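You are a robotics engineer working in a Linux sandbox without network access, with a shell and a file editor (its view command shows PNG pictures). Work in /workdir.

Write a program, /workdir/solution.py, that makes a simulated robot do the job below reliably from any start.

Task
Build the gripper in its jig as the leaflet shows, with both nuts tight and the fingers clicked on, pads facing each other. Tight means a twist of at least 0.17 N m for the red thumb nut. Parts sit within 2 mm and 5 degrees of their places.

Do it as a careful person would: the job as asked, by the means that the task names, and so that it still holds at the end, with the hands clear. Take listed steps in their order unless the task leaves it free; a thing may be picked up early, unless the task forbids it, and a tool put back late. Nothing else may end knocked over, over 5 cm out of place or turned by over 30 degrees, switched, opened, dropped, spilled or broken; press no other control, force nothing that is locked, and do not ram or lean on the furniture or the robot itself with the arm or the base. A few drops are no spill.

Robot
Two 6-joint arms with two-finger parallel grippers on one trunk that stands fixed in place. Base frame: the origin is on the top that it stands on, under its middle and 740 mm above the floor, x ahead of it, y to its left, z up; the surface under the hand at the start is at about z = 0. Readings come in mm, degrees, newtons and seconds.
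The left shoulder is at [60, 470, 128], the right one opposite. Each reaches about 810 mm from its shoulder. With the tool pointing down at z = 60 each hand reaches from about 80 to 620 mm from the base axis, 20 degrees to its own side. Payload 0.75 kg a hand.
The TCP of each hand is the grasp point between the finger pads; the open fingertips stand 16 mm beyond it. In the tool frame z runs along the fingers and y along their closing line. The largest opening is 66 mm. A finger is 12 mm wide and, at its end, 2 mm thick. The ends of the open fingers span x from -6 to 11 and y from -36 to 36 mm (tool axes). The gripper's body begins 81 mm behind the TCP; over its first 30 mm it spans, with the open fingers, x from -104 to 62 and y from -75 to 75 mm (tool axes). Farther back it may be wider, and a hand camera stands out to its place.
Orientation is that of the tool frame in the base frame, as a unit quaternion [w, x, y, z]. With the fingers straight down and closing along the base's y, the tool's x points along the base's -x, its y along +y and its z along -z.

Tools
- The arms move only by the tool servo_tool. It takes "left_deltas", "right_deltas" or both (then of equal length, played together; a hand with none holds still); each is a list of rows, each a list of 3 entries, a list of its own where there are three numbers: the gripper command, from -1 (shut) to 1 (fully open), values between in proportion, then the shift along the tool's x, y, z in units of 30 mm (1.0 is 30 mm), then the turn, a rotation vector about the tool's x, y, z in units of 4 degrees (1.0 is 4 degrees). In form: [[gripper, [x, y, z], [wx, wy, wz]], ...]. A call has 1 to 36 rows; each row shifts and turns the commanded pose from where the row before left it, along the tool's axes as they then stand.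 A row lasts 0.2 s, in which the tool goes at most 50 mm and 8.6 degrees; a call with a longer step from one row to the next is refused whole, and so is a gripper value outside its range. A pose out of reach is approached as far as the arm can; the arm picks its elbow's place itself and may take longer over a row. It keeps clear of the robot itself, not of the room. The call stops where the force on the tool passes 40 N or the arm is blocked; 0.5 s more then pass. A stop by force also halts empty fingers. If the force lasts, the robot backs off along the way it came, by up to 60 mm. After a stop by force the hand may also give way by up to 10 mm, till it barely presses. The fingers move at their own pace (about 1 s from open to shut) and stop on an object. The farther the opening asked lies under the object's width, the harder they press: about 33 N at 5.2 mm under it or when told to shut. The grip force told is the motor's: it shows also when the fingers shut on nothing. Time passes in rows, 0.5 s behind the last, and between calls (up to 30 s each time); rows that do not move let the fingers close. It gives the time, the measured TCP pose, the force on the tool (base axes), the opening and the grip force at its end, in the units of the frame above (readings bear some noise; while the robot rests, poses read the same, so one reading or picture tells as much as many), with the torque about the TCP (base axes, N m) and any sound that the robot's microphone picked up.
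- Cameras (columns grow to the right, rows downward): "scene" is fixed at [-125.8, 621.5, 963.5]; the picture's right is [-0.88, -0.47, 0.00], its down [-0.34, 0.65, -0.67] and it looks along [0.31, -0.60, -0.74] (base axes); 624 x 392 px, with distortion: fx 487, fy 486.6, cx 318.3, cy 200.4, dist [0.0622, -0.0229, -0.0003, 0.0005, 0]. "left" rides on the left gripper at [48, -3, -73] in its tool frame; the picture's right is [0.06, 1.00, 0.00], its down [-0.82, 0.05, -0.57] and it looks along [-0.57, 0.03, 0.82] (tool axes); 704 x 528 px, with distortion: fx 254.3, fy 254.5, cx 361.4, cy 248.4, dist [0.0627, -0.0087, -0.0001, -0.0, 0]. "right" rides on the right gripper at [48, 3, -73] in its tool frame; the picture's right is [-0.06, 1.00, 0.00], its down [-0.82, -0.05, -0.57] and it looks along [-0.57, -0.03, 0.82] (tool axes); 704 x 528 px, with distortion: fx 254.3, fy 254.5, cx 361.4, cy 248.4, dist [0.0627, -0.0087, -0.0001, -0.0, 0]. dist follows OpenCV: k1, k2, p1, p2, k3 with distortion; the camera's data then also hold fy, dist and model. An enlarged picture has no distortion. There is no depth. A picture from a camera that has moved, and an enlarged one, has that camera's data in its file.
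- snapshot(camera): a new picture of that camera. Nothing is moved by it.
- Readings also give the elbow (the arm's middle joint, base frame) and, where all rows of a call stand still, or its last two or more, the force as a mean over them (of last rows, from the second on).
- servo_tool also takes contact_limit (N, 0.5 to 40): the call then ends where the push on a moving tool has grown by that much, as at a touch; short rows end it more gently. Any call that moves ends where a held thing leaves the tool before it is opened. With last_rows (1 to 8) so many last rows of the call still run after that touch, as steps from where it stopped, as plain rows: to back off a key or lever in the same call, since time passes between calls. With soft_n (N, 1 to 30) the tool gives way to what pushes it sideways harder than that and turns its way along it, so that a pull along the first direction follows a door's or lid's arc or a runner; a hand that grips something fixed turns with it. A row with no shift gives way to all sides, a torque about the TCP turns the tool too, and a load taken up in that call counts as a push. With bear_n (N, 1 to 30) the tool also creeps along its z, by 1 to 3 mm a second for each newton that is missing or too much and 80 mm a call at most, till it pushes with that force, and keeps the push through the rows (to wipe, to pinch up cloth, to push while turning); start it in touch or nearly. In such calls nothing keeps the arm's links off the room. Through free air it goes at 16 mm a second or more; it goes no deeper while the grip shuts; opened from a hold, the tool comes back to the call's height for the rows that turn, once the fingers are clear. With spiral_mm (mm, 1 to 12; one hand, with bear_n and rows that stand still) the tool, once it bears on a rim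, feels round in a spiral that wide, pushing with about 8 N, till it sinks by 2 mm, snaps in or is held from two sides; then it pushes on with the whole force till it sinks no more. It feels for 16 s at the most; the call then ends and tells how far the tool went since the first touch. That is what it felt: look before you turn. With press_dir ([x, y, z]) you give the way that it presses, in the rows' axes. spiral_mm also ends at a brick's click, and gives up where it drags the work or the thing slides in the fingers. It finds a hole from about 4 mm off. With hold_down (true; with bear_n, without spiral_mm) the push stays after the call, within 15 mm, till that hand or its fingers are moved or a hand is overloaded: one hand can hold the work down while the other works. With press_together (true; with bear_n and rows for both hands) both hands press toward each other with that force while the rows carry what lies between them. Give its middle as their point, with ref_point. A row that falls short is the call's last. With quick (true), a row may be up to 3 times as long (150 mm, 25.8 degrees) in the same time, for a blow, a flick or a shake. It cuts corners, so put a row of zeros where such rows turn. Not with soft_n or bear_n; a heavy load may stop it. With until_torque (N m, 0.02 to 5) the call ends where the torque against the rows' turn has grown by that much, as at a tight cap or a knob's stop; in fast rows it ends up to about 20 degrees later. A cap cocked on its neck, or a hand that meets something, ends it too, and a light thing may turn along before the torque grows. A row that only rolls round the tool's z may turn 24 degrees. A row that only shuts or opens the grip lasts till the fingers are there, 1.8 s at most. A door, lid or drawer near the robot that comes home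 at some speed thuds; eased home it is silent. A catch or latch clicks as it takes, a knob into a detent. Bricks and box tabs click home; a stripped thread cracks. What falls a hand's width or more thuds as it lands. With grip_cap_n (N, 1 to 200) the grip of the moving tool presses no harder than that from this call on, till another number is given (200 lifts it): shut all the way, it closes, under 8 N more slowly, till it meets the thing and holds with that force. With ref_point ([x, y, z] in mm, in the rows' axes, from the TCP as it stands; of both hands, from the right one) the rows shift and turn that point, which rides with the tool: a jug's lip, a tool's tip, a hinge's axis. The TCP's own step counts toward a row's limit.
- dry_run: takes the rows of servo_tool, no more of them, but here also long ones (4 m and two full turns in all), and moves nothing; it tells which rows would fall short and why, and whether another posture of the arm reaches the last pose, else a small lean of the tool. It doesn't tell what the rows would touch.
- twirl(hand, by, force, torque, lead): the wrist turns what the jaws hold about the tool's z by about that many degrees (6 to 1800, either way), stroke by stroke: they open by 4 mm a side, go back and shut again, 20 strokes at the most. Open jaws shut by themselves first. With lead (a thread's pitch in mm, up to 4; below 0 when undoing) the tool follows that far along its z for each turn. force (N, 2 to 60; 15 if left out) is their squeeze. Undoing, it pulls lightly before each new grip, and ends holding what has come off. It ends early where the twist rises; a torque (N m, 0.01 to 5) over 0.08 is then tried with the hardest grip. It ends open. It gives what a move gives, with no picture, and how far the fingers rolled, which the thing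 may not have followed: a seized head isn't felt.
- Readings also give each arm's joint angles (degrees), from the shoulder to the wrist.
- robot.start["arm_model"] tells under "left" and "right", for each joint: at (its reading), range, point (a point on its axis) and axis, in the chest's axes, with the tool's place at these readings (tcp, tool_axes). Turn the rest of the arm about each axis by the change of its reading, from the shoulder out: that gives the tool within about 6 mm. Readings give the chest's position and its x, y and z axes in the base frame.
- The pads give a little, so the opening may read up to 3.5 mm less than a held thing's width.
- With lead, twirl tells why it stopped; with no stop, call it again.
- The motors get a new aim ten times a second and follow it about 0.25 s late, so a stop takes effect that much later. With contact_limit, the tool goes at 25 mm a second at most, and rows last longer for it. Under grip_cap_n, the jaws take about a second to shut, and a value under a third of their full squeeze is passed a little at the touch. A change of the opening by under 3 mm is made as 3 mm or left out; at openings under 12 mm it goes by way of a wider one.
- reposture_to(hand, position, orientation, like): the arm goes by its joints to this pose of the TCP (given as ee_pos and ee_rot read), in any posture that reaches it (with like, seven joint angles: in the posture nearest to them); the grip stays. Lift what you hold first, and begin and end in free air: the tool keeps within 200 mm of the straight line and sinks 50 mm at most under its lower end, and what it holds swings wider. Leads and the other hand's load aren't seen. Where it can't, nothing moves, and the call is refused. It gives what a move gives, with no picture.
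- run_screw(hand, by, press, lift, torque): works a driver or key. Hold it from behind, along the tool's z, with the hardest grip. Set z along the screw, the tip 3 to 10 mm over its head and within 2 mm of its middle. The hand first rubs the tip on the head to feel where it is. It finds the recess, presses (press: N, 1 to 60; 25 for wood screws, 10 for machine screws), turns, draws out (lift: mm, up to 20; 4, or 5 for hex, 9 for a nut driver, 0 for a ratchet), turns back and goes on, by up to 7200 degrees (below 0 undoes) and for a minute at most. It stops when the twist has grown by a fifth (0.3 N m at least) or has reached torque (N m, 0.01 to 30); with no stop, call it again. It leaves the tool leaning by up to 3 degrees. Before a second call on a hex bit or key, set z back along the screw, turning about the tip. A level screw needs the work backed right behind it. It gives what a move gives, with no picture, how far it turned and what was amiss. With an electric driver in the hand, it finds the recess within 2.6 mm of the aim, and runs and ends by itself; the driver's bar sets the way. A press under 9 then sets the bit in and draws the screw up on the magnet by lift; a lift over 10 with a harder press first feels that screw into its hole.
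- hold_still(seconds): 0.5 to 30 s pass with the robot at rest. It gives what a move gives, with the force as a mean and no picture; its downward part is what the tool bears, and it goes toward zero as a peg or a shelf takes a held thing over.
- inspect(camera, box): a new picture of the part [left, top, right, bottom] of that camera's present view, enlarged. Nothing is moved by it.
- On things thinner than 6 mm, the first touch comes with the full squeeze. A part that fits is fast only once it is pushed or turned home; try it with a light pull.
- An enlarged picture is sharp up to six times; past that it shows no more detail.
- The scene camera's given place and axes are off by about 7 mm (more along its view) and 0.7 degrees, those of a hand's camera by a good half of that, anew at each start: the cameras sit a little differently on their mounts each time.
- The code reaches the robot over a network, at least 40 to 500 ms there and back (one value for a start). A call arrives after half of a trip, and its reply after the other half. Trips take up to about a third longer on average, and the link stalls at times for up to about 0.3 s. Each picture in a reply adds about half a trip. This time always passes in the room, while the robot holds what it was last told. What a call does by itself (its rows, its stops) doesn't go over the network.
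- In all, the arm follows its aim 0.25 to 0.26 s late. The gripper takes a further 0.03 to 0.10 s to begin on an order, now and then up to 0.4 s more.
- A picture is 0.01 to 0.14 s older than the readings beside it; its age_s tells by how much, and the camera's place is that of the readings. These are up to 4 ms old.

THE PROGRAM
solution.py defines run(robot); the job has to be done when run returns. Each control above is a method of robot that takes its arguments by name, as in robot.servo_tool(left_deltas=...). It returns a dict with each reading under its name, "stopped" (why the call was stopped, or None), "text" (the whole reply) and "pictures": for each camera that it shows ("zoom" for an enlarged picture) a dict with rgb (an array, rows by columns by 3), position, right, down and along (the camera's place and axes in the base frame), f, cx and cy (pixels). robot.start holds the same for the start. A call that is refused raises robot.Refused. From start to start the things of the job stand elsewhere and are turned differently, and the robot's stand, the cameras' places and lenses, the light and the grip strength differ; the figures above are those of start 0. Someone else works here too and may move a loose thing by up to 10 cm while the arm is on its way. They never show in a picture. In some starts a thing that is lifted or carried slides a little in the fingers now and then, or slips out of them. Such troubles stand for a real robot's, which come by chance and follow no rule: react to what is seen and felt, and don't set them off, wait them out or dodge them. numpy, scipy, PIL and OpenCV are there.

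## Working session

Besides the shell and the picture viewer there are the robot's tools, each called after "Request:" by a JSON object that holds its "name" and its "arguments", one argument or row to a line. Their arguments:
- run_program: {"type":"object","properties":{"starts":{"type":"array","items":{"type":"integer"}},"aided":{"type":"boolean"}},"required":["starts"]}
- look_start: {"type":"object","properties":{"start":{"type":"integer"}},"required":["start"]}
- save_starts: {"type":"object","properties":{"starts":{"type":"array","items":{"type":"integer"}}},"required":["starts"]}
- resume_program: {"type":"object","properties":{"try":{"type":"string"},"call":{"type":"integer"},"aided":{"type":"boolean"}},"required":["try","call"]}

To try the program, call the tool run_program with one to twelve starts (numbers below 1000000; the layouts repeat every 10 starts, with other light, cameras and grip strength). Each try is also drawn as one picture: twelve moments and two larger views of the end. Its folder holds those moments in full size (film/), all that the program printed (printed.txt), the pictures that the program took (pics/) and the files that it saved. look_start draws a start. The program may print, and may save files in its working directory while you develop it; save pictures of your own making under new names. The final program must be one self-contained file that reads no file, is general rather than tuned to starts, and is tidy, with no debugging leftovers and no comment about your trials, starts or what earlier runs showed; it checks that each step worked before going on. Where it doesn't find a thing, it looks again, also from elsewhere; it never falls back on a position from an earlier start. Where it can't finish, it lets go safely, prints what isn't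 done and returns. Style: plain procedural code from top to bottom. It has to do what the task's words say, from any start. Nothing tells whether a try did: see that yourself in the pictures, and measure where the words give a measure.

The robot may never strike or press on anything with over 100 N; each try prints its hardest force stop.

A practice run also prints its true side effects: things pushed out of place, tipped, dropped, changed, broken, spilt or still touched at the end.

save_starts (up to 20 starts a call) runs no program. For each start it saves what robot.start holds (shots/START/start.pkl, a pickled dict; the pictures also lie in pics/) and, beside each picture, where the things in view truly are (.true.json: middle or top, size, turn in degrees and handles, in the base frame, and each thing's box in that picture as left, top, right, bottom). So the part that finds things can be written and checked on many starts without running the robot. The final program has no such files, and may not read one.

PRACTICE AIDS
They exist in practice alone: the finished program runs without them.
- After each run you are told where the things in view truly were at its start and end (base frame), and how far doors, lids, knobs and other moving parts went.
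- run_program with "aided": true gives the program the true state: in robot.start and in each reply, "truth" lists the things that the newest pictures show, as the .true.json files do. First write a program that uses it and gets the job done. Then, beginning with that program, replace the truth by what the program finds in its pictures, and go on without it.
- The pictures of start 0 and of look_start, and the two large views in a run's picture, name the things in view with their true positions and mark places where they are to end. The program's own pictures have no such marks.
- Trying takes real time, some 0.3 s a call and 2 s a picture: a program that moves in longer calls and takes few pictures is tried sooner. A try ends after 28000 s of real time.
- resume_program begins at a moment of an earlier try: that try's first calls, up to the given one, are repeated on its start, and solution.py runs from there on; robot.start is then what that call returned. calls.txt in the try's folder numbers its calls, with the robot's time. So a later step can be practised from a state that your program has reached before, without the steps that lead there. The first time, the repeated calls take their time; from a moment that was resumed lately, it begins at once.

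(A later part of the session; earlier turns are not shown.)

```bash
cd /workdir/dev; cat src/j_n* src/j_o* src/k_*; cat harness.py
```

```text
# ---------------------------------------------------------------- the nuts

ROLL = np.eye(6)[5]
TIGHT = .23  # N m as read, which includes the wrist's own friction
NUT_GRIP = shift(0, 0, 5) @ DOWN @ shift(0, 0, -TIP)


def roll(arm, angle, step=22, **options):
    """Rolls the wrist alone to this angle."""
    turn = np.clip(angle, *JOINT_RANGE[5]) - arm['aim'][5]
    n = int(abs(turn) / step) + 1
    reply = servo(arm, [[arm['grip'], [0, 0, 0], [0, 0, turn / n / 4]]] * n, **options)
    arm['aim'] = arm['q'] if reply['stopped'] else arm['aim'] + turn * ROLL
    return reply


def free_roll(arm, nut, tool):
    """The nut's pose at the start of the longest stroke that the wrist can make there, and the stroke's length."""
    q = joints_for(arm, nut['place'] @ tool)
    path = q + np.outer(np.arange(-160, 161, 5) - q[5], ROLL)
    for margin in (10, 16, 22, 28):
        clear = (room_for(arm, path, 32, FIXED)[0] > margin) & (np.minimum(*room_for(arm, path, 32, obstacles(nut))) > 1)
        stroke = max((run[clear[run]] for run in np.split(np.arange(len(path)), np.flatnonzero(~clear))), key=len)
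        if len(stroke) > 12 and robot_allows(arm, path[stroke][::-1 if arm['aim'][5] > 0 else 1]):
            return yawed(nut['place'], q[5] - path[stroke[0], 5]), 5 * (len(stroke) - 1)
    raise Trouble('no room to turn the nut')


def start_nut(arm):
    """Sets the held nut on its stud and gives it a first turn."""
    start, stroke = free_roll(arm, arm['held'], inv(arm['hold']))
    bring_over(arm, start)
    hold_at_entry(arm, start)
    lower(arm, start, -2.5)
    stir(arm, start, 1.5)
    see_hold(arm)
    if norm(off_from(arm, start)[:2]) > 2.5:
        raise Trouble('the nut is not on its stud')
    arm['held']['started'] = arm['hand']
    roll(arm, arm['aim'][5] + stroke, 12, until_torque=.1)
    relax(arm)
    let_go(arm)


def run_nut_down(arm, nut):
    """Turns a nut that is on its stud, stroke by stroke, till the wrist feels that it is tight."""
    start, stroke = free_roll(arm, nut, NUT_GRIP)
    tool = start @ NUT_GRIP
    travel(arm, raised(tool, HOVER - 15))
    if not sits_within(arm, nut, (3, 3, 13, 9)):
        nut['started'] = None
        raise Trouble('the nut is not on its stud')
    if norm(place_of(tool_at(arm)) - place_of(tool)) > HOVER:
        travel(arm, raised(tool, HOVER - 15))
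        anchor(arm)
    set_jaws(arm, 31)
    drive(arm, line(arm, raised(tool, 8), 12))
    low, snug, tight, arm['width'] = joints_for(arm, tool)[5], False, 0, 22
    for _ in range(3000 // stroke + 6):
        settle(arm, tool, (0, 0, TIP), within=.8)
        set_jaws(arm, 0)
        if not still_gripping(arm):
            break
        tight = tight + 1 if snug and tighten(arm, low) > TIGHT else 0
        if tight == 2:
            nut['T'] = nut['place']
            return let_go(arm)
        if not tight:
            snug = bool(roll(arm, low + stroke, 16, until_torque=.1)['stopped'])
        set_jaws(arm, 31)
        roll(arm, low)
    let_go(arm)
    raise Trouble('the nut does not come tight')


def tighten(arm, low):
    """Turns on in small steps; gives the greatest torque felt."""
    peak = 0
    for angle in low + np.arange(6, 40, 3):
        peak = max(peak, roll(arm, angle)[arm['hand'] + '_torque'][2])
        if peak > TIGHT + .07:
            break
    relax(arm)
    return peak


# ---------------------------------------------------------------- the fingers

SOCKET = (0, 16.5, 0)


def click_on(arm):
    """Presses the held finger straight down on its rack, harder and harder till it is heard to click."""
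    finger = arm['held']
    finger['started'] = arm['hand']
    for force in (12, 16, 20, 24, 28):
        if not finger.get('clicked'):
            levers = np.degrees(jacobian(arm, arm['q'], carry(arm['hold'], [SOCKET])[0])[2]) / 1000
            drive(arm, [arm['q'] - levers * force / STIFFNESS], True)
    relax(arm)
    let_go(arm)
    if not finger.get('clicked'):
        raise Trouble('the finger does not click')


def grip_in_place(finger):
    """Takes hold of a finger that is on its rack; gives the arm."""
    leg = plan(finger, finger['T'])
    if not leg:
        raise Trouble('no room to take hold of the finger')
    arm, grip = leg[:2]
    grip[arm['hand']] = grip.get(arm['hand'], 0) + 1
    take_hold(arm, finger, grip)
    grip[arm['hand']] -= 1
    return arm


def centre_fingers():
    """Slides the racks back to their places, where fitting the fingers has moved them."""
    for _ in range(6):
        see_racks()
        end = max((0, 1), key=lambda end: abs(slide_of(end)))
        slide, finger = slide_of(end), sliders(end)[1]
        if abs(slide) < 1:
            return
        arm = grip_in_place(finger)
        settle(arm, frame(-slide * finger['T'][:3, 0]) @ tool_at(arm), (0, 0, TIP))
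        let_go(arm)
        finger['T'] = seat_of(finger)
        note_slide(end, -slide)
        check_seat(arm, finger)
    raise Trouble('the fingers could not be centred')


# ---------------------------------------------------------------- the job

PLACES = dict(plate=(0, 0, 10), motor=(0, 0, 19), body=(0, 0, 22.5), pinion=(0, 0, 56.7), rack=(0, 15, 56.7),
              cover=(0, 0, 67), nut=(53, 0, 74.5), finger=(20, 0, 77.2))
STEPS = [('plate', 0), ('motor', 0), ('body', 0), ('pinion', 0), ('rack', 0), ('rack', 1), ('cover', 0), ('nut', 0), ('nut', 1),
         ('finger', 0), ('finger', 1)]


def is_known(part):
    return any(part is other for other in parts)


def find_missing():
    """Looks for any part that has gone missing, first where it was last seen."""
    for kind, (count, *_) in KINDS.items():
        if sum(part['kind'] == kind for part in parts) < count:
            spot, rests = world['last seen'], rests_of(kind)
            add_part(kind, seek(kind, ([look(arm)] for arm in hover_over(spot, 170, 2)), rests) or seek_askew(kind, spot)
                     or seek_everywhere(kind, rests) or seek_askew(kind, place_of(world['jig'])))


def spots_for(arm):
    """Poses on the bench for the part as it is held, the easiest first; the last resort is just as it hangs."""
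    part, grip = arm['held'], present_grip(arm)
    rests = rests_of(part['kind'])
    stops = stops_for(part, rests + [resting(part['kind'], frame(R=part['T'][:3, :3]))])
    cost = strain(arm, stops @ grip['tool'], HOVER) + norm(place_of(stops) - middle(part), axis=1) / 100
    cost += 3 * (stops[:, 2, 2] < .99) + np.resize([0] * len(rests) + [6], len(stops))
    for i in np.argsort(cost)[:np.isfinite(cost).sum()]:
        if crowding(arm, part, stops[i], grip, HOVER, 0) < np.inf and self_crowding(arm, part, stops[i], grip, HOVER) == 0:
            yield stops[i]


def free_hand(arm):
    read(robot.hold_still(seconds=1))
    part = arm['held']
    if part and not still_gripping(arm):
        forget(part)
    relax(arm)
    if part and part.get('started'):
        return let_go(arm)
    here, above = clearance(arm, joints_for(arm, raised(tool_at(arm), np.array([0, HOVER]))))
    if here < min(20, above - 5):
        lift(arm, HOVER, 12)
    if arm['held']:
        for spot in itertools.islice(spots_for(arm), 12):
            if try_travel(arm, raised(spot @ inv(arm['hold']), HOVER - 15)):
                return set_down(arm, spot)
        raise Trouble(f'no room to set the {part["kind"]} down')


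def recover(arm):
    """Frees the hand and takes it clear after a step that went wrong."""
    for _ in range(4):
        try:
            return free_hand(arm) if arm['busy'] else None
        except Trouble as trouble:
            print('While freeing the hand:', trouble)
    if arm['held']:
        raise Trouble('the hand could not be freed')


def attempt(step, *arguments):
    """Takes one step; where it goes wrong, makes ready for another try."""
    try:
        step(*arguments)
    except Trouble as trouble:
        print('Trying again:', trouble)
        for arm in arms.values():
            recover(arm)
    find_missing()


def carry_out(part, leg):
    """Picks a part up and puts it where the plan says. A grip that fails is shunned from then on."""
    arm, grip, part['T'], target, is_place = leg
    if is_place and part['kind'] in SLIDING:
        see_racks()
    grip[arm['hand']] = grip.get(arm['hand'], 0) + 1
    pick(arm, part, grip)
    if not is_place:
        set_down(arm, target)
    else:
        part['place'] = target
        if part['kind'] == 'nut':
            start_nut(arm)
        elif part['kind'] == 'finger':
            insert(arm)
            click_on(arm)
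        else:
            insert(arm)
            let_go(arm)
            check_seat(arm, part)
    grip[arm['hand']] -= 1


def bring(part, place=None):
    """Takes a part one leg on toward its place. Where there is no way, it is tipped toward upright and left to
    settle, or a loose neighbour is moved aside."""
    if leg := plan(part, place):
        return carry_out(part, leg)
    for angle in (90, 78, 66, 30, 0) if lean_of(part['T']) > 20 else ():
        if leg := plan(part, rest=tipped(part, angle)):
            carry_out(part, leg)
            return forget(part)
    ends = np.array([middle(part), place_of(world['jig'])])
    for other in sorted(loose_parts(), key=lambda other: norm(middle(other) - ends, axis=1).min()):
        near = norm(middle(other) - ends, axis=1).min() < 170
        if near and other is not part and not other.get('moved') and (leg := plan(other)):
            carry_out(other, leg)
            other['moved'] = True
            return
    forget(part)
    raise Trouble(f'no way to move the {part["kind"]}')


def hemmed_in(part):
    """Whether the assembly, as it grows, would leave the hand no room to take this part."""
    present = parts[:]
    parts[1:] = [part, dict(kind='assembly', T=world['jig'])]
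    leg = plan(part)
    parts[:] = present
    return not leg


def make_room():
    """Moves aside the parts that lie too near the jig to be taken later."""
    for _ in range(5):
        near = [part for part in loose_parts() if part['kind'] != 'plate'
                and distances(carry(part['T'], SKINS[part['kind']]), [(SHAPES['assembly'], world['jig'])]).min() < 99]
        part = next(filter(hemmed_in, near), None)
        if not part:
            return
        attempt(bring, part)


def advance(part):
    """Takes a part one stage on toward being fitted."""
    if not part.get('started'):
        return bring(part, part['place'])
    arm = arms[part['started']]
    if part['kind'] == 'nut':
        run_nut_down(arm, part)
    elif not part.get('clicked'):
        click_on(arm := grip_in_place(part))
    check_seat(arm, part)


def fit_part(kind, end):
    place, part = world['jig'] @ spin('z', 180 * end) @ shift(*PLACES[kind]), None
    for _ in range(16):
        if not is_known(part):
            part = min((part for part in loose_parts() if part['kind'] == kind),
                       key=lambda part: norm(middle(part) - place_of(place)))
            part.update(place=place, end=end)
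        attempt(advance, part)
        if part['fitted']:
            return
    raise Trouble(f'the {kind} could not be fitted')


def withdraw():
    """Sets down whatever is still held and takes both hands clear."""
    for arm in sorted(arms.values(), key=lambda arm: not arm['busy']):
        for step in (recover, park):
            try:
                step(arm)
            except Trouble as trouble:
                print('While withdrawing:', trouble)


def run(given_robot):
    global robot
    robot = given_robot
    for hand in SIDES:
        arms[hand] = new_arm(hand)
    to_do = [('find the parts', survey), ('make room by the jig', make_room)]
    to_do += [(f'fit the {"second " * end}{kind}', functools.partial(fit_part, kind, end)) for kind, end in STEPS]
    to_do += [('centre the fingers', centre_fingers)]
    try:
        while to_do:
            to_do[0][1]()
            to_do.pop(0)
        print('The gripper is built.')
    except Trouble as trouble:
        print(f'Stopped, because {trouble}. Not done:', ', '.join(name for name, _ in to_do))
    withdraw()
"""dev only: logs what core does"""
import sys,os,time,pickle,traceback,functools
os.environ['OPENBLAS_NUM_THREADS']='1'
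sys.path.insert(0,os.path.dirname(os.path.abspath(__file__)))
import numpy as np, cv2
cv2.setNumThreads(1)
import core
from core import *
from dv import draw, KIND
np.set_printoptions(precision=2,suppress=True,linewidth=200)
S=dict(n=0,t=0,depth=0,truth=None,pic=0,reply=None,verbose=1)
OUT=[None]
def log(*a):
    print('%d %.0fs'%(S['n'],S['t']),' '*S['depth']+' '.join(str(x) for x in a),file=OUT[0],flush=True)
class Proxy:
    def __init__(s,r): s.r=r; s.start=r.start; s.Refused=r.Refused
    def __getattr__(s,name):
        f=getattr(s.r,name)
        def g(*a,**k):
            S['n']+=1
            r=f(*a,**k); S['t']=r.get('time_s',S['t'])
            if r.get('truth') and 'pictures' in r and r['pictures']: S['truth']=r['truth']
            if name not in('dry_run','inspect','snapshot'):
                S['reply']=r
                extra=[l for l in r['text'].split('\n') if l.strip() and not l.startswith(('left_','right_','chest','time_s','left joints allow','right joints allow'))]
                if extra or r['stopped']: log('   !',name,r['stopped'] and r['stopped'][:110],[e[:150] for e in extra if e!=r['stopped']])
            elif name=='dry_run' and 'every row is in reach' not in r['text']: log('   dry:',r['text'][:200].replace('\n',' '))
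            return r
        return g
def P(T): return np.round(untwist(T),1).tolist()
def rel(T): return np.round(untwist(inv(world['jig'])@T),2).tolist()
def truth_of(part):
    c=middle(part); L=[t for t in S['truth'] or [] if KIND.get(t['name'])==part['kind']]
    if not L: return ''
    t=min(L,key=lambda t:norm(c-t['centre'])); return 'est-truth %s yaw %s tilt %s'%((c-t['centre']).round(1),t['yaw'],t['tilt'])
def wrap(name,before=None,after=None):
    f=getattr(core,name)
    @functools.wraps(f)
    def g(*a,**k):
        if before: log(name,before(*a,**k))
        S['depth']+=1; t=time.process_time()
        try: r=f(*a,**k)
        except Trouble as e:
            if before or after: log(name,'TROUBLE',e)
            raise
        finally: S['depth']-=1
        if after:
            x=after(r,*a,**k)
            if x is not None: log(name,'->',x,('cpu %.0f'%(time.process_time()-t) if time.process_time()-t>3 else ''))
        return r
    setattr(core,name,g)
def overlay(view,m,T,others,q,tag=''):
    os.makedirs('fits',exist_ok=True); kind=([n for n,x in SHAPES.items() if x is m]+['x'])[0]
    im=draw(view,[(m,T)],others); cv2.putText(im,'%d %s %.2f'%(view['n'],kind,q),(5,20),0,.7,(0,0,255),2)
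    cv2.imwrite('fits/%04d_%s%s.jpg'%(view['n'],kind,tag),im)
def save_fit(r,view,m,T,others,doubt,**k):
    if m is not SHAPES['jig']: overlay(view,m,r[0],others,r[1])
    S['lastfit']=(r[1],gap_between(k.get('prior',T) if k.get('prior') is not None else T,r[0]))
def save_view(view,arm,*a):
    os.makedirs('views',exist_ok=True); view['n']=S['n']
    v={a:b for a,b in view.items() if a not in('edges','colours','above','fixed')}; v['image']=cv2.imencode('.png',view['image'].round().astype(np.uint8))[1]
    pickle.dump(dict(view=v,truth=S['truth'],state=state(False)),open('views/%04d.pkl'%S['n'],'wb'))
def load_view(run,n):
    d=pickle.load(open('/workdir/runs/%s/views/%04d.pkl'%(run,n),'rb')); set_state(d['state']); v=d['view']; S['truth']=d['truth']
    v['image']=cv2.imdecode(v['image'],1).astype(np.float32); v['edges']={}; return aim_view(v)
def state(full=True):
    slim=lambda p:{k:v for k,v in p.items() if k!='view'}
    A={h:dict(a,held=None if not a['held'] else [i for i,p in enumerate(parts) if p is a['held']][0]) for h,a in arms.items()}
    return dict(arms=A,world={k:v for k,v in world.items() if full or np.size(v)<100},parts=[slim(p) for p in parts],n=S['n'])
def set_state(d):
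    parts[:]=d['parts']; world.update(d['world']); arms.update(d['arms']); S['n']=d['n']
    for a in arms.values(): a.setdefault('fix',SAME); a['held']=None if a['held'] is None else parts[a['held']]
def lf(): return 'q %.2f d %s'%(S['lastfit'][0],S['lastfit'][1].round(1).tolist())
def force(arm): return np.round(S['reply'][arm['hand']+'_wrist_force']).tolist()
def checkpoint(tag):
    pickle.dump(state(),open('ck_%s.pkl'%tag,'wb')); log('CHECKPOINT',tag,S['n'])
def restore(path): set_state(pickle.load(open(path,'rb')))
def install(robot):
    OUT[0]=open('out.txt','w'); core.robot=Proxy(robot); core.print=lambda *a:log('PRINT',*a)
    wrap('fit_well',None,save_fit); wrap('look',None,save_view)
    if S['verbose']>1: wrap('calibrate',None,lambda r,V:'jig %s n %s rms %s'%(P(world['jig']),[sum('jig' in v and v['hand']==h for v in V) for h in arms],np.array([gap_between(world['jig'],v['T']@v['jig']) for v in V if 'jig' in v]).std(0)))
    wrap('calibrate_on_jig',None,lambda r,V:[a['flaws'][[0,1,2,3,4,5,12,13,14]].round(1).tolist() for a in arms.values()])
    wrap('confirm',lambda a,p:(p['kind'],middle(p).round().tolist(),round(float(p['score']),2)),lambda r,a,p:str(r and round(r['score'],2)))
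    for n in ('seek','seek_askew'): wrap(n,None,lambda r,*a:'%s %s %.2f lean %.0f %s'%(r['kind'],middle(r).round().tolist(),r['score'],lean_of(r['T']),truth_of(r)) if r else 'none')
    wrap('find_askew',None,lambda r,*a:'; '.join('%.2f lean %.0f %s'%(p['score'],lean_of(p['T']),truth_of(p)) for p in r[:2]))
    wrap('plan',None,lambda r,p,pl=None,rest=None:'none' if not r else '%s %s grip %s w %.1f c %.1f lean %.0f/%.0f last %s to %s'%(p['kind'],r[0]['hand'],P(r[1]['tool']@shift(PAD,0,TIP)),r[1]['width'],r[1]['cost'],*[np.degrees(np.arccos(-(T@r[1]['tool'])[2,2].clip(-1,1))) for T in r[2:4]],r[4],P(r[3])))
    wrap('measure',None,lambda r,a,p,*x,**k:lf()+' '+truth_of(dict(p,T=r[0]))+(' rel %s'%rel(r[0]) if p['fitted'] else ''))
    wrap('see_hold',None,lambda r,a:'%.2f '%r+lf()+' gap %.1f '%a['gap']+truth_of(a['held']))
    def s0(a,T,pt,above=0,within=.4): S['n0']=S['n']; return None
    f=core.settle
    def settle2(a,T,pt,above=0,within=.4):
        n=S['n']; f(a,T,pt,above,within); log('settle',S['n']-n,gap_between(T@frame(pt),tool_at(a)@frame(pt)).round(2).tolist())
    core.settle=settle2
    f2=core.drive
    def drive2(a,goals,pressing=False,*x,**k):
        r=f2(a,goals,pressing,*x,**k)
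        if pressing: log('press: short by',gap_between(tool_at(a,goals[-1]),tool_at(a))[:3].round(1).tolist(),'F',force(a),'rel',rel(a['held']['T']) if a['held'] else '')
        return r
    core.drive=drive2
    wrap('stir',None,lambda r,a,p,rad:'%s F %s rel %s'%(rad,force(a),rel(a['held']['T'])))
    for n in ('pick','insert','set_down','recover','click_on','grip_in_place'): wrap(n,lambda *a:'')
    wrap('free_roll',None,lambda r,*a:r[1]); wrap('tighten',None,lambda r,a,l:'%.2f q6 %.0f'%(r,a['q'][5]-l))
    wrap('roll',None,lambda r,a,ang,step=22,**k:None if not k and abs(step-22)<1 and a['grip']>-1 else 'q6 %.0f T %.2f gap %.1f tip %s'%(a['q'][5],r[a['hand']+'_torque'][2],a['gap'],rel(tool_at(a)@shift(0,0,16.5))[:3]))
    wrap('see_slide',None,lambda r,a,e:None if r else 'end %d UNSURE'%e)
    wrap('anchor',None,lambda r,a:'q %.2f fix %s'%(S['lastfit'][0],untwist(inv(world['jig']@shift(0,0,60))@a['fix']@world['jig']@shift(0,0,60)).round(1).tolist()))
    wrap('misfit',None,lambda r,p:'%s q %.2f off %s %s'%(p['kind'],S['lastfit'][0],untwist(inv(seat_of(p))@p['T']).round(1).tolist(),truth_of(p)))
    wrap('note_slide',None,lambda r,e,st:'end %d by %.1f now %.1f %s'%(e,st,slide_of(e),truth_of(sliders(e)[0])))
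    wrap('hemmed_in',None,lambda r,p:'%s %s'%(p['kind'],r)); wrap('survey',None,lambda r:checkpoint('survey')); wrap('fit_part',None,lambda r,k,e:checkpoint('%s%d'%(k,e)))
def guarded(f):
    try: f()
    except BaseException: log(traceback.format_exc())
    log('END cpu %.0f'%time.process_time())
def rewind(run,n,ck):
    """state at picture n of a run, big arrays from a checkpoint"""
    restore(ck); set_state(pickle.load(open('/workdir/runs/%s/views/%04d.pkl'%(run,n),'rb'))['state'])

def full(robot):
    install(robot); guarded(lambda:core.run(core.robot))


def sabotaged(robot):
    """practice only: lets parts fall on purpose"""
    install(robot); key=int(abs(robot.start['left_ee_pos'][0]*1000+robot.start['right_ee_pos'][2]*7919))%100000; dice=np.random.default_rng(key)
    import json; todo=json.load(open('/workdir/dev/frozen/sabotage.json')); done=set(); f=core.carry_out
    over=list(dice.permutation(todo['over'])[:todo['n_over']]); bench=list(dice.permutation(todo['bench'])[:todo['n_bench']]); log('SABOTAGE over',over,'bench',bench)
    def drop(arm):
        set_jaws(arm,66); core.robot.hold_still(seconds=1); raise Trouble('SABOTAGE')
    def carry_out2(part,leg):
        k=part['kind']; arm,grip=leg[:2]
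        if k in bench:
            bench.remove(k); part['T']=leg[2]; core.pick(arm,part,grip); drop(arm)
        if k in over and leg[4]:
            over.remove(k); part['T']=leg[2]; core.pick(arm,part,grip)
            for _ in range(9):
                off=frame((*dice.uniform(-30,30,2),0))@yawed(leg[3],dice.uniform(-35,35))
                if try_travel(arm,raised(off@inv(arm['hold']),ENTRY[k]+35)): drop(arm)
            raise Trouble('no sabotage')
        return f(part,leg)
    core.carry_out=carry_out2
    fp=core.fit_part
    def fp2(k,e):
        if not over and not bench and not any(p['kind']==k for p in []) and todo['stop']: raise Trouble('test over')
        fp(k,e)
    core.fit_part=fp2
    guarded(lambda:core.run(core.robot))
```

```bash
cd /workdir; ls runs | tail -14; cat dev/ov.sh dev/seg.sh; d=$(ls -d runs/038*66*); grep -n "" $d/out.txt | sed -n 1,80p | cut -c1-260
```

```text
037_start58
037_start59
038_start60
038_start61
038_start62
038_start63
038_start64
038_start65
038_start66
038_start67
038_start68
038_start69
038_start72
038_start78
#!/bin/bash
for d in /workdir/runs/$1*; do echo "== $(basename $d) $(grep CHECKPOINT $d/out.txt | awk '{printf "%s:%s ", $4,$5}')"; grep "PRINT\|Error" $d/out.txt | sed 's/PRINT//; s/Trying again://; s/Not done.*//; s/ [0-9]*s  */ /' | cut -c1-${2:-80} | awk '{k=$0; sub(/^[0-9]+ +/,"",k); if (!(k in n)) o[i++]=k; n[k]=n[k]" "$1} END{for(j=0;j<i;j++) print "   " o[j] " @" n[o[j]]}'; done
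#!/bin/bash
# seg.sh RUN from to [width]
awk -v a=$2 -v b=$3 '$1+0>=a && $1+0<=b' /workdir/runs/$1/out.txt | grep -v "see_hold -> 0\|roll ->" | sed 's/the commanded pose is now the measured one//; s/, /,/g' | cut -c1-${4:-160}
1:66 122s  calibrate_on_jig -> [[-1.3, 0.3, -0.2, 3.6, -0.4, -0.6, -0.4, -0.5, -4.6], [-0.5, -0.3, -0.3, 1.7, -0.1, 1.6, -3.0, 2.1, -1.6]] cpu 19
2:66 122s  seek -> body [77.0, 228.0, 22.0] 0.93 lean 0 est-truth [2.  3.5 0.2] yaw 128.0 tilt 0 cpu 4
3:66 122s  seek -> plate [119.0, -216.0, 36.0] 0.87 lean 0 est-truth [1.5 2.6 0.1] yaw 87.0 tilt 0 cpu 3
4:66 122s  seek -> cover [215.0, 350.0, 4.0] 0.82 lean 0 est-truth [ 2.1  2.7 -0.4] yaw -51.0 tilt 0 cpu 3
5:66 122s  seek -> finger [188.0, 56.0, 6.0] 0.86 lean 103 est-truth [1.4 2.6 0. ] yaw 133.0 tilt 103 cpu 3
6:66 122s  seek -> finger [235.0, 133.0, 6.0] 0.86 lean 103 est-truth [ 1.5  2.8 -0. ] yaw -97.0 tilt 103 cpu 4
7:66 122s  seek -> motor [238.0, -279.0, 27.0] 0.75 lean 0 est-truth [ 2.4  2.8 -0.6] yaw -22.0 tilt 0 
8:66 122s  seek -> pinion [209.0, -20.0, 10.0] 0.77 lean 0 est-truth [ 1.   2.5 -0.1] yaw -134.0 tilt 0 
9:66 122s  seek -> nut [220.0, 246.0, 7.0] 0.89 lean 0 est-truth [ 1.2  4.2 -0. ] yaw 66.0 tilt 0 
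10:66 122s  seek -> nut [207.0, -133.0, 7.0] 0.87 lean 0 est-truth [ 1.5  2.2 -0. ] yaw -141.0 tilt 0 
11:70 163s   confirm ('rack', [165.0, -346.0, 16.0], 0.74)
12:71 163s   confirm -> 0.8 
13:71 163s  seek -> rack [164.0, -345.0, 16.0] 0.80 lean 0 est-truth [1.5 2.5 0.5] yaw -86.0 tilt 0 cpu 9
14:73 178s   confirm ('rack', [274.0, -86.0, 16.0], 0.72)
15:74 178s   confirm -> 0.88 
16:74 178s  seek -> rack [273.0, -86.0, 17.0] 0.88 lean 0 est-truth [1.4 2.2 0.8] yaw 107.0 tilt 0 cpu 10
17:74 178s CHECKPOINT survey 74
18:77 183s      dry: left hand would fall short: row 5, 6, 7 (row 5: the arm would meet the robot's body; short by 3.0 mm and 0.0 degrees; no clear posture reaches the last pose from here; it does with the tool turned by 
19:78 183s      dry: left hand would fall short: row 5, 6, 7 (row 5: the arm would meet the robot's body; short by 3.0 mm and 0.0 degrees; no clear posture reaches the last pose from here; it does with the tool turned by 
20:79 183s  plan -> plate right grip [-53.0, 1.2, 44.1, -121.0, -121.0, -12.7] w 5.8 c 12.3 lean 12/12 last True to [76.2, 2.6, 10.0, 0.0, 0.0, 90.0] cpu 124
21:79 183s  pick 
22:82 200s   measure -> q 0.91 d [-0.1, -0.4, 0.3, 0.1, -0.3, -0.1] est-truth [1.2 2.2 0.5] yaw 87.0 tilt 0 
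23:87 216s   measure -> q 0.90 d [0.2, 0.2, 0.2, 0.0, -0.0, -0.0] est-truth [1.3 2.3 0.6] yaw 87.0 tilt 0 
24:88 221s   settle 1 [0.04, 0.76, 0.17, -0.07, -0.08, -0.22]
25:92 229s   see_hold -> 2.21 q 0.93 d [0.2, 0.8, -1.0, 0.9, -0.1, 0.0] gap 5.0 est-truth [0.3 2.4 0.8] yaw 87.0 tilt 1 
26:92 229s  insert 
27:99 251s   see_hold -> 30.31 q 0.60 d [-0.4, -0.5, -0.2, -0.4, 1.0, -1.1] gap 5.2 est-truth [0.7 2.5 0.6] yaw -80.0 tilt 10 cpu 7
28:100 251s   anchor -> q 0.91 fix [-0.0, 0.0, 0.1, -0.0, 0.1, 0.0] 
29:108 288s   settle 7 [3.35, 1.51, 5.06, -0.18, -0.01, -0.22]
30:109 288s   see_hold -> 45.69 q 0.58 d [-0.5, 0.4, -0.3, 1.2, 0.9, 0.5] gap 5.0 est-truth [-1.9  3.2 -3.6] yaw -106.0 tilt 45 cpu 8
31:110 306s      ! servo_tool stopped in row 6 (right hand): the held thing left the tool; the commanded pose is now the measured one ["right hand out of reach, approached as far as the arm can: row 5 (row 5: the arm would meet the robot's body; short by 3.0 m
32:110 306s   insert TROUBLE the arm was stopped: stopped in row 6 (right hand): the held thing left the tool; the commanded pose is now the measured one
33:110 306s  PRINT Trying again: the arm was stopped: stopped in row 6 (right hand): the held thing left the tool; the commanded pose is now the measured one
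34:110 306s  recover 
35:110 306s  recover 
36:128 399s   confirm ('plate', [-189.0, 202.0, 15.0], 0.42)
37:129 399s   confirm -> None 
38:134 419s   confirm ('plate', [-147.0, 110.0, 24.0], 0.38)
39:135 419s   confirm -> None 
40:142 459s   confirm ('plate', [234.0, 42.0, 15.0], 0.61)
41:143 459s   confirm -> None 
42:144 459s  seek -> none cpu 34
43:149 480s   find_askew -> 0.79 lean 54 est-truth [1.7 2.1 1. ] yaw -102.0 tilt 55; 0.79 lean 54 est-truth [1.7 2.1 0.9] yaw -102.0 tilt 55 cpu 49
44:152 516s  seek_askew -> plate [94.0, 0.0, 51.0] 0.83 lean 54 est-truth [1.7 2.3 0. ] yaw -102.0 tilt 55 cpu 50
45:153 516s  plan -> plate right grip [-53.0, 2.4, 44.5, -114.0, -114.0, -24.2] w 5.8 c 12.4 lean 30/24 last True to [76.2, 2.6, 10.0, 0.0, 0.0, 90.0] 
46:153 516s  pick 
47:156 533s   measure -> q 0.86 d [0.2, 0.2, -0.2, 0.3, 0.1, -0.1] est-truth [ 2.   2.4 -0.2] yaw -102.0 tilt 54 
48:161 547s   measure -> q 0.90 d [0.4, -0.1, 0.1, -0.1, -0.1, -0.0] est-truth [ 2.4  2.3 -0.1] yaw -102.0 tilt 54 
49:163 555s   settle 2 [-0.4, 0.02, -0.09, -0.86, 0.21, 0.37]
50:167 564s   see_hold -> 19.02 q 0.52 d [-1.1, 0.1, -1.6, -0.9, 0.5, -0.9] gap 5.0 est-truth [-49.   -7.8  28.8] yaw -57.0 tilt 38 cpu 8
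51:167 564s  insert 
52:174 611s   see_hold -> 52.78 q 0.42 d [-1.5, -0.0, 0.4, 0.7, 0.6, 0.1] gap 5.2 est-truth [ 57.3  88.  -33.8] yaw -133.0 tilt 2 cpu 8
53:175 611s   anchor -> q 0.58 fix [0.1, 0.2, -0.1, 0.1, 0.2, -0.1] 
54:183 657s   settle 7 [0.36, 0.31, 3.7, -0.11, 0.51, 0.26]
55:184 657s   see_hold -> 16.77 q 0.67 d [-0.4, 0.1, -0.4, -0.2, 0.8, -0.5] gap 5.2 est-truth [ 40.7 109.3 -19.9] yaw -115.0 tilt 12 cpu 5
56:186 681s   settle 2 [0.34, 0.71, 2.87, 0.59, -0.11, -0.11]
57:187 681s   see_hold -> 28.19 q 0.67 d [2.4, 0.1, 1.4, 0.8, -1.4, -2.3] gap 5.2 est-truth [ 45.7 113.9  -6.6] yaw -115.0 tilt 12 cpu 5
58:188 692s   settle 1 [0.33, 1.51, 6.39, 0.93, -0.61, 0.15]
59:189 692s   see_hold -> 16.73 q 0.37 d [0.7, 0.3, -1.0, 0.1, -2.1, -0.6] gap 5.2 est-truth [ 36.6 118.6 -21.6] yaw -94.0 tilt 8 
60:192 704s   settle 3 [0.35, 0.94, 3.33, 0.17, 0.17, -0.2]
61:193 704s   see_hold -> 20.13 q 0.72 d [1.0, -0.1, 2.4, 0.2, -2.0, -0.3] gap 5.2 est-truth [ 44.2 119.3 -15.9] yaw -94.0 tilt 8 
62:194 712s   press: short by [-0.2, 0.7, 1.8] F [-1.0, -5.0, -0.0] rel [0.34, -13.17, 12.76, -6.83, -0.61, -0.42]
63:195 714s   press: short by [1.3, 0.9, 1.3] F [-3.0, -8.0, -1.0] rel [1.41, -1.84, 7.9, -0.38, -0.38, 0.02]
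64:200 725s  anchor -> q 0.71 fix [0.1, -0.0, -0.3, 0.1, -0.0, 0.1] 
65:201 725s  misfit -> plate q 0.59 off [3.2, -0.4, -0.1, 0.2, -0.0, 0.1] est-truth [ 33.8 120.8  -1.1] yaw -84.0 tilt 10 
66:206 749s  anchor -> q 0.74 fix [-0.2, -0.1, 0.3, -0.0, -0.0, 0.0] 
67:210 763s  anchor -> q 0.79 fix [0.1, -0.0, 0.2, 0.0, 0.0, 0.0] 
68:211 763s  PRINT Trying again: the plate does not sit right
69:211 763s  recover 
70:213 776s  recover 
71:214 776s      dry: left hand would fall short: row 7 (row 7: the arm would meet the robot's body; short by 14.0 mm and 0.0 degrees; no clear posture reaches the last pose from here; it does with the tool turned by [-1.0
72:215 776s      dry: left hand would fall short: row 6, 7 (row 6: the arm would meet the robot's body; short by 7.0 mm and 0.0 degrees; no clear posture reaches the last pose from here; it does with the tool turned by [-2
73:216 776s      dry: left hand would fall short: row 7 (row 7: the arm would meet the robot's body; short by 14.0 mm and 0.0 degrees; no clear posture reaches the last pose from here; it does with the tool turned by [-1.0
74:217 776s      dry: left hand would fall short: row 6, 7 (row 6: the arm would meet the robot's body; short by 7.0 mm and 0.0 degrees; no clear posture reaches the last pose from here; it does with the tool turned by [-2
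75:218 776s      dry: left hand would fall short: row 7 (row 7: the arm would meet the robot's body; short by 18.0 mm and 0.0 degrees; no clear posture reaches the last pose from here; it does with the tool turned by [10.0
76:219 776s      dry: left hand would fall short: row 6, 7 (row 6: the arm would meet the robot's body; short by 11.0 mm and 0.0 degrees; no clear posture reaches the last pose from here; it does with the tool turned by [-
77:220 776s      dry: left hand would fall short: row 7 (row 7: the arm would meet the robot's body; short by 18.0 mm and 0.0 degrees; no clear posture reaches the last pose from here; it does with the tool turned by [10.0
78:221 776s      dry: left hand would fall short: row 6, 7 (row 6: the arm would meet the robot's body; short by 11.0 mm and 0.0 degrees; no clear posture reaches the last pose from here; it does with the tool turned by [-
79:223 776s  plan -> plate left grip [53.0, 1.2, 44.1, -121.0, -121.0, -12.7] w 5.8 c 12.3 lean 12/12 last True to [76.2, 2.6, 10.0, 0.0, 0.0, 90.0] cpu 16
80:223 776s  pick 
```

```bash
cd /workdir; for s in 62 63 60 61 65 67 68 69 78; do echo == $s; tail -14 runs/038_start$s/out.txt | grep -v "dry:" | cut -c1-170 | grep "note_slide\|misfit\|PRINT\|grip_in" | tail -5; done; ls runs/038_start62; cat dev/ends.py
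```

```text
== 62
789 2366s  misfit -> finger q 0.92 off [-0.4, -0.1, 0.7, 0.1, 0.2, -0.3] est-truth [ 1.9  1.4 -0.1] yaw 90.0 tilt 0 
789 2366s  note_slide -> end 1 by -0.4 now 0.7 est-truth [ 1.9  1.6 -0.3] yaw 90.0 tilt 0 
795 2385s  note_slide -> end 0 by 0.7 now 0.9 est-truth [ 1.6  1.3 -0.3] yaw -91.0 tilt 0 
796 2385s  note_slide -> end 1 by 0.0 now 0.7 est-truth [ 1.9  1.5 -0.3] yaw 90.0 tilt 0 
796 2385s PRINT The gripper is built.
== 63
861 1628s misfit -> finger q 0.96 off [-0.3, -0.1, 0.1, 0.3, 0.3, 0.5] est-truth [-2.5 -1.7 -0.7] yaw 90.0 tilt 0 
861 1628s note_slide -> end 1 by -0.3 now -0.3 est-truth [-2.1 -1.7 -0.3] yaw 90.0 tilt 0 
865 1634s  note_slide -> end 0 by -0.4 now 1.0 est-truth [-1.3 -1.4 -0.3] yaw -90.0 tilt 0 
866 1634s  note_slide -> end 1 by -0.1 now -0.4 est-truth [-2.1 -1.5 -0.3] yaw 90.0 tilt 0 
866 1634s PRINT The gripper is built.
== 60
822 1430s misfit -> finger q 0.85 off [0.1, 0.1, 0.1, 0.1, -0.0, -0.0] est-truth [ 2.5  1.1 -0.7] yaw -90.0 tilt 0 
822 1430s note_slide -> end 0 by 0.1 now 0.1 est-truth [ 2.5  1.2 -0.3] yaw -90.0 tilt 0 
826 1435s  note_slide -> end 0 by -0.1 now -0.0 est-truth [ 2.5  1.  -0.3] yaw -90.0 tilt 0 
827 1435s  note_slide -> end 1 by 0.1 now 0.3 est-truth [ 1.8  0.4 -0.3] yaw 89.0 tilt 0 
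827 1435s PRINT The gripper is built.
== 61
1073 2149s  note_slide -> end 1 by 0.2 now 0.6 est-truth [-1.2  1.2 -0.3] yaw 90.0 tilt 0 
1077 2155s  note_slide -> end 0 by 0.1 now -0.4 est-truth [-0.5  1.7 -0.3] yaw -91.0 tilt 0 
1078 2155s  note_slide -> end 1 by 0.2 now 0.9 est-truth [-1.2  1.  -0.3] yaw 90.0 tilt 0 
1078 2155s PRINT The gripper is built.
== 65
893 2588s misfit -> finger q 0.86 off [-0.2, -0.1, 0.2, 0.1, 0.1, -0.4] est-truth [ 4.4 -0.5 -0.6] yaw 89.0 tilt 0 
893 2588s note_slide -> end 1 by -0.2 now -0.2 est-truth [ 3.4 -0.3 -0.3] yaw 89.0 tilt 0 
899 2614s  note_slide -> end 0 by -0.3 now -0.5 est-truth [ 4.1 -0.  -0.3] yaw -90.0 tilt 0 
900 2614s  note_slide -> end 1 by -0.1 now -0.3 est-truth [ 3.4 -0.2 -0.3] yaw 89.0 tilt 0 
900 2614s PRINT The gripper is built.
== 67
919 1486s misfit -> finger q 0.92 off [-0.0, -0.4, 1.1, -0.3, -0.0, -0.5] est-truth [-1.3 -0.8  0.2] yaw -91.0 tilt 0 
919 1486s note_slide -> end 0 by -0.0 now -0.0 est-truth [-1.5 -0.9 -0.3] yaw -91.0 tilt 0 
925 1499s  note_slide -> end 0 by -0.1 now -0.1 est-truth [-1.5 -1.  -0.3] yaw -91.0 tilt 0 
926 1499s  note_slide -> end 1 by -0.0 now -0.0 est-truth [-1.2 -1.2 -0.3] yaw 90.0 tilt 0 
926 1499s PRINT The gripper is built.
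== 68
937 1590s misfit -> finger q 0.89 off [0.4, -0.2, 0.9, -0.2, -0.3, 0.1] est-truth [-2.4 -1.4  0.1] yaw -90.0 tilt 0 
937 1590s note_slide -> end 0 by 0.4 now 0.4 est-truth [-2.3 -1.3 -0.3] yaw -90.0 tilt 0 
943 1606s  note_slide -> end 0 by -0.3 now 0.1 est-truth [-2.3 -1.6 -0.3] yaw -90.0 tilt 0 
944 1606s  note_slide -> end 1 by -0.1 now -0.1 est-truth [-3.  -1.6 -0.3] yaw 90.0 tilt 0 
944 1606s PRINT The gripper is built.
== 69
889 1538s misfit -> finger q 0.93 off [-0.3, -0.1, 0.8, -0.2, -0.1, -0.6] est-truth [ 0.5 -0.3 -0.1] yaw 89.0 tilt 0 
889 1538s note_slide -> end 1 by -0.3 now -0.3 est-truth [ 0.2 -0.2 -0.3] yaw 90.0 tilt 0 
893 1544s  note_slide -> end 0 by -1.1 now 0.7 est-truth [ 0.9  0.2 -0.3] yaw -90.0 tilt 0 
894 1544s  note_slide -> end 1 by 0.0 now -0.3 est-truth [ 0.2 -0.2 -0.3] yaw 90.0 tilt 0 
894 1544s PRINT The gripper is built.
== 78
858 1488s misfit -> finger q 0.93 off [0.0, -0.2, 0.7, -0.3, 0.2, 0.6] est-truth [-1.7  0.6 -0.2] yaw -90.0 tilt 0 
858 1488s note_slide -> end 0 by 0.0 now 0.0 est-truth [-1.5  0.5 -0.3] yaw -90.0 tilt 0 
864 1502s  note_slide -> end 0 by -0.1 now -0.0 est-truth [-1.5  0.5 -0.3] yaw -90.0 tilt 0 
865 1502s  note_slide -> end 1 by -0.0 now 0.5 est-truth [-1.2 -0.  -0.3] yaw 90.0 tilt 0 
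865 1502s PRINT The gripper is built.
calls.txt
ck_body0.pkl
ck_cover0.pkl
ck_finger0.pkl
ck_finger1.pkl
ck_motor0.pkl
ck_nut0.pkl
ck_nut1.pkl
ck_pinion0.pkl
ck_plate0.pkl
ck_rack0.pkl
ck_rack1.pkl
ck_survey.pkl
film
film.png
fits
out.txt
pics
printed.txt
solution.py
views
import sys,glob,cv2,numpy as np
ims=[]
for d in sorted(glob.glob('/workdir/runs/%s_*'%sys.argv[1])):
    f=sorted(glob.glob(d+'/pics/*_zoom.png'),key=lambda s:int(s.split('/')[-1].split('_')[0]))[-3]
    im=cv2.resize(cv2.imread(f),(400,300),interpolation=cv2.INTER_AREA); cv2.putText(im,d[-7:],(5,20),0,.7,(0,0,255),2); ims.append(im)
while len(ims)%4: ims.append(ims[0]*0)
cv2.imwrite('/workdir/v/a.png',np.vstack([np.hstack(ims[i:i+4]) for i in range(0,len(ims),4)]))
```

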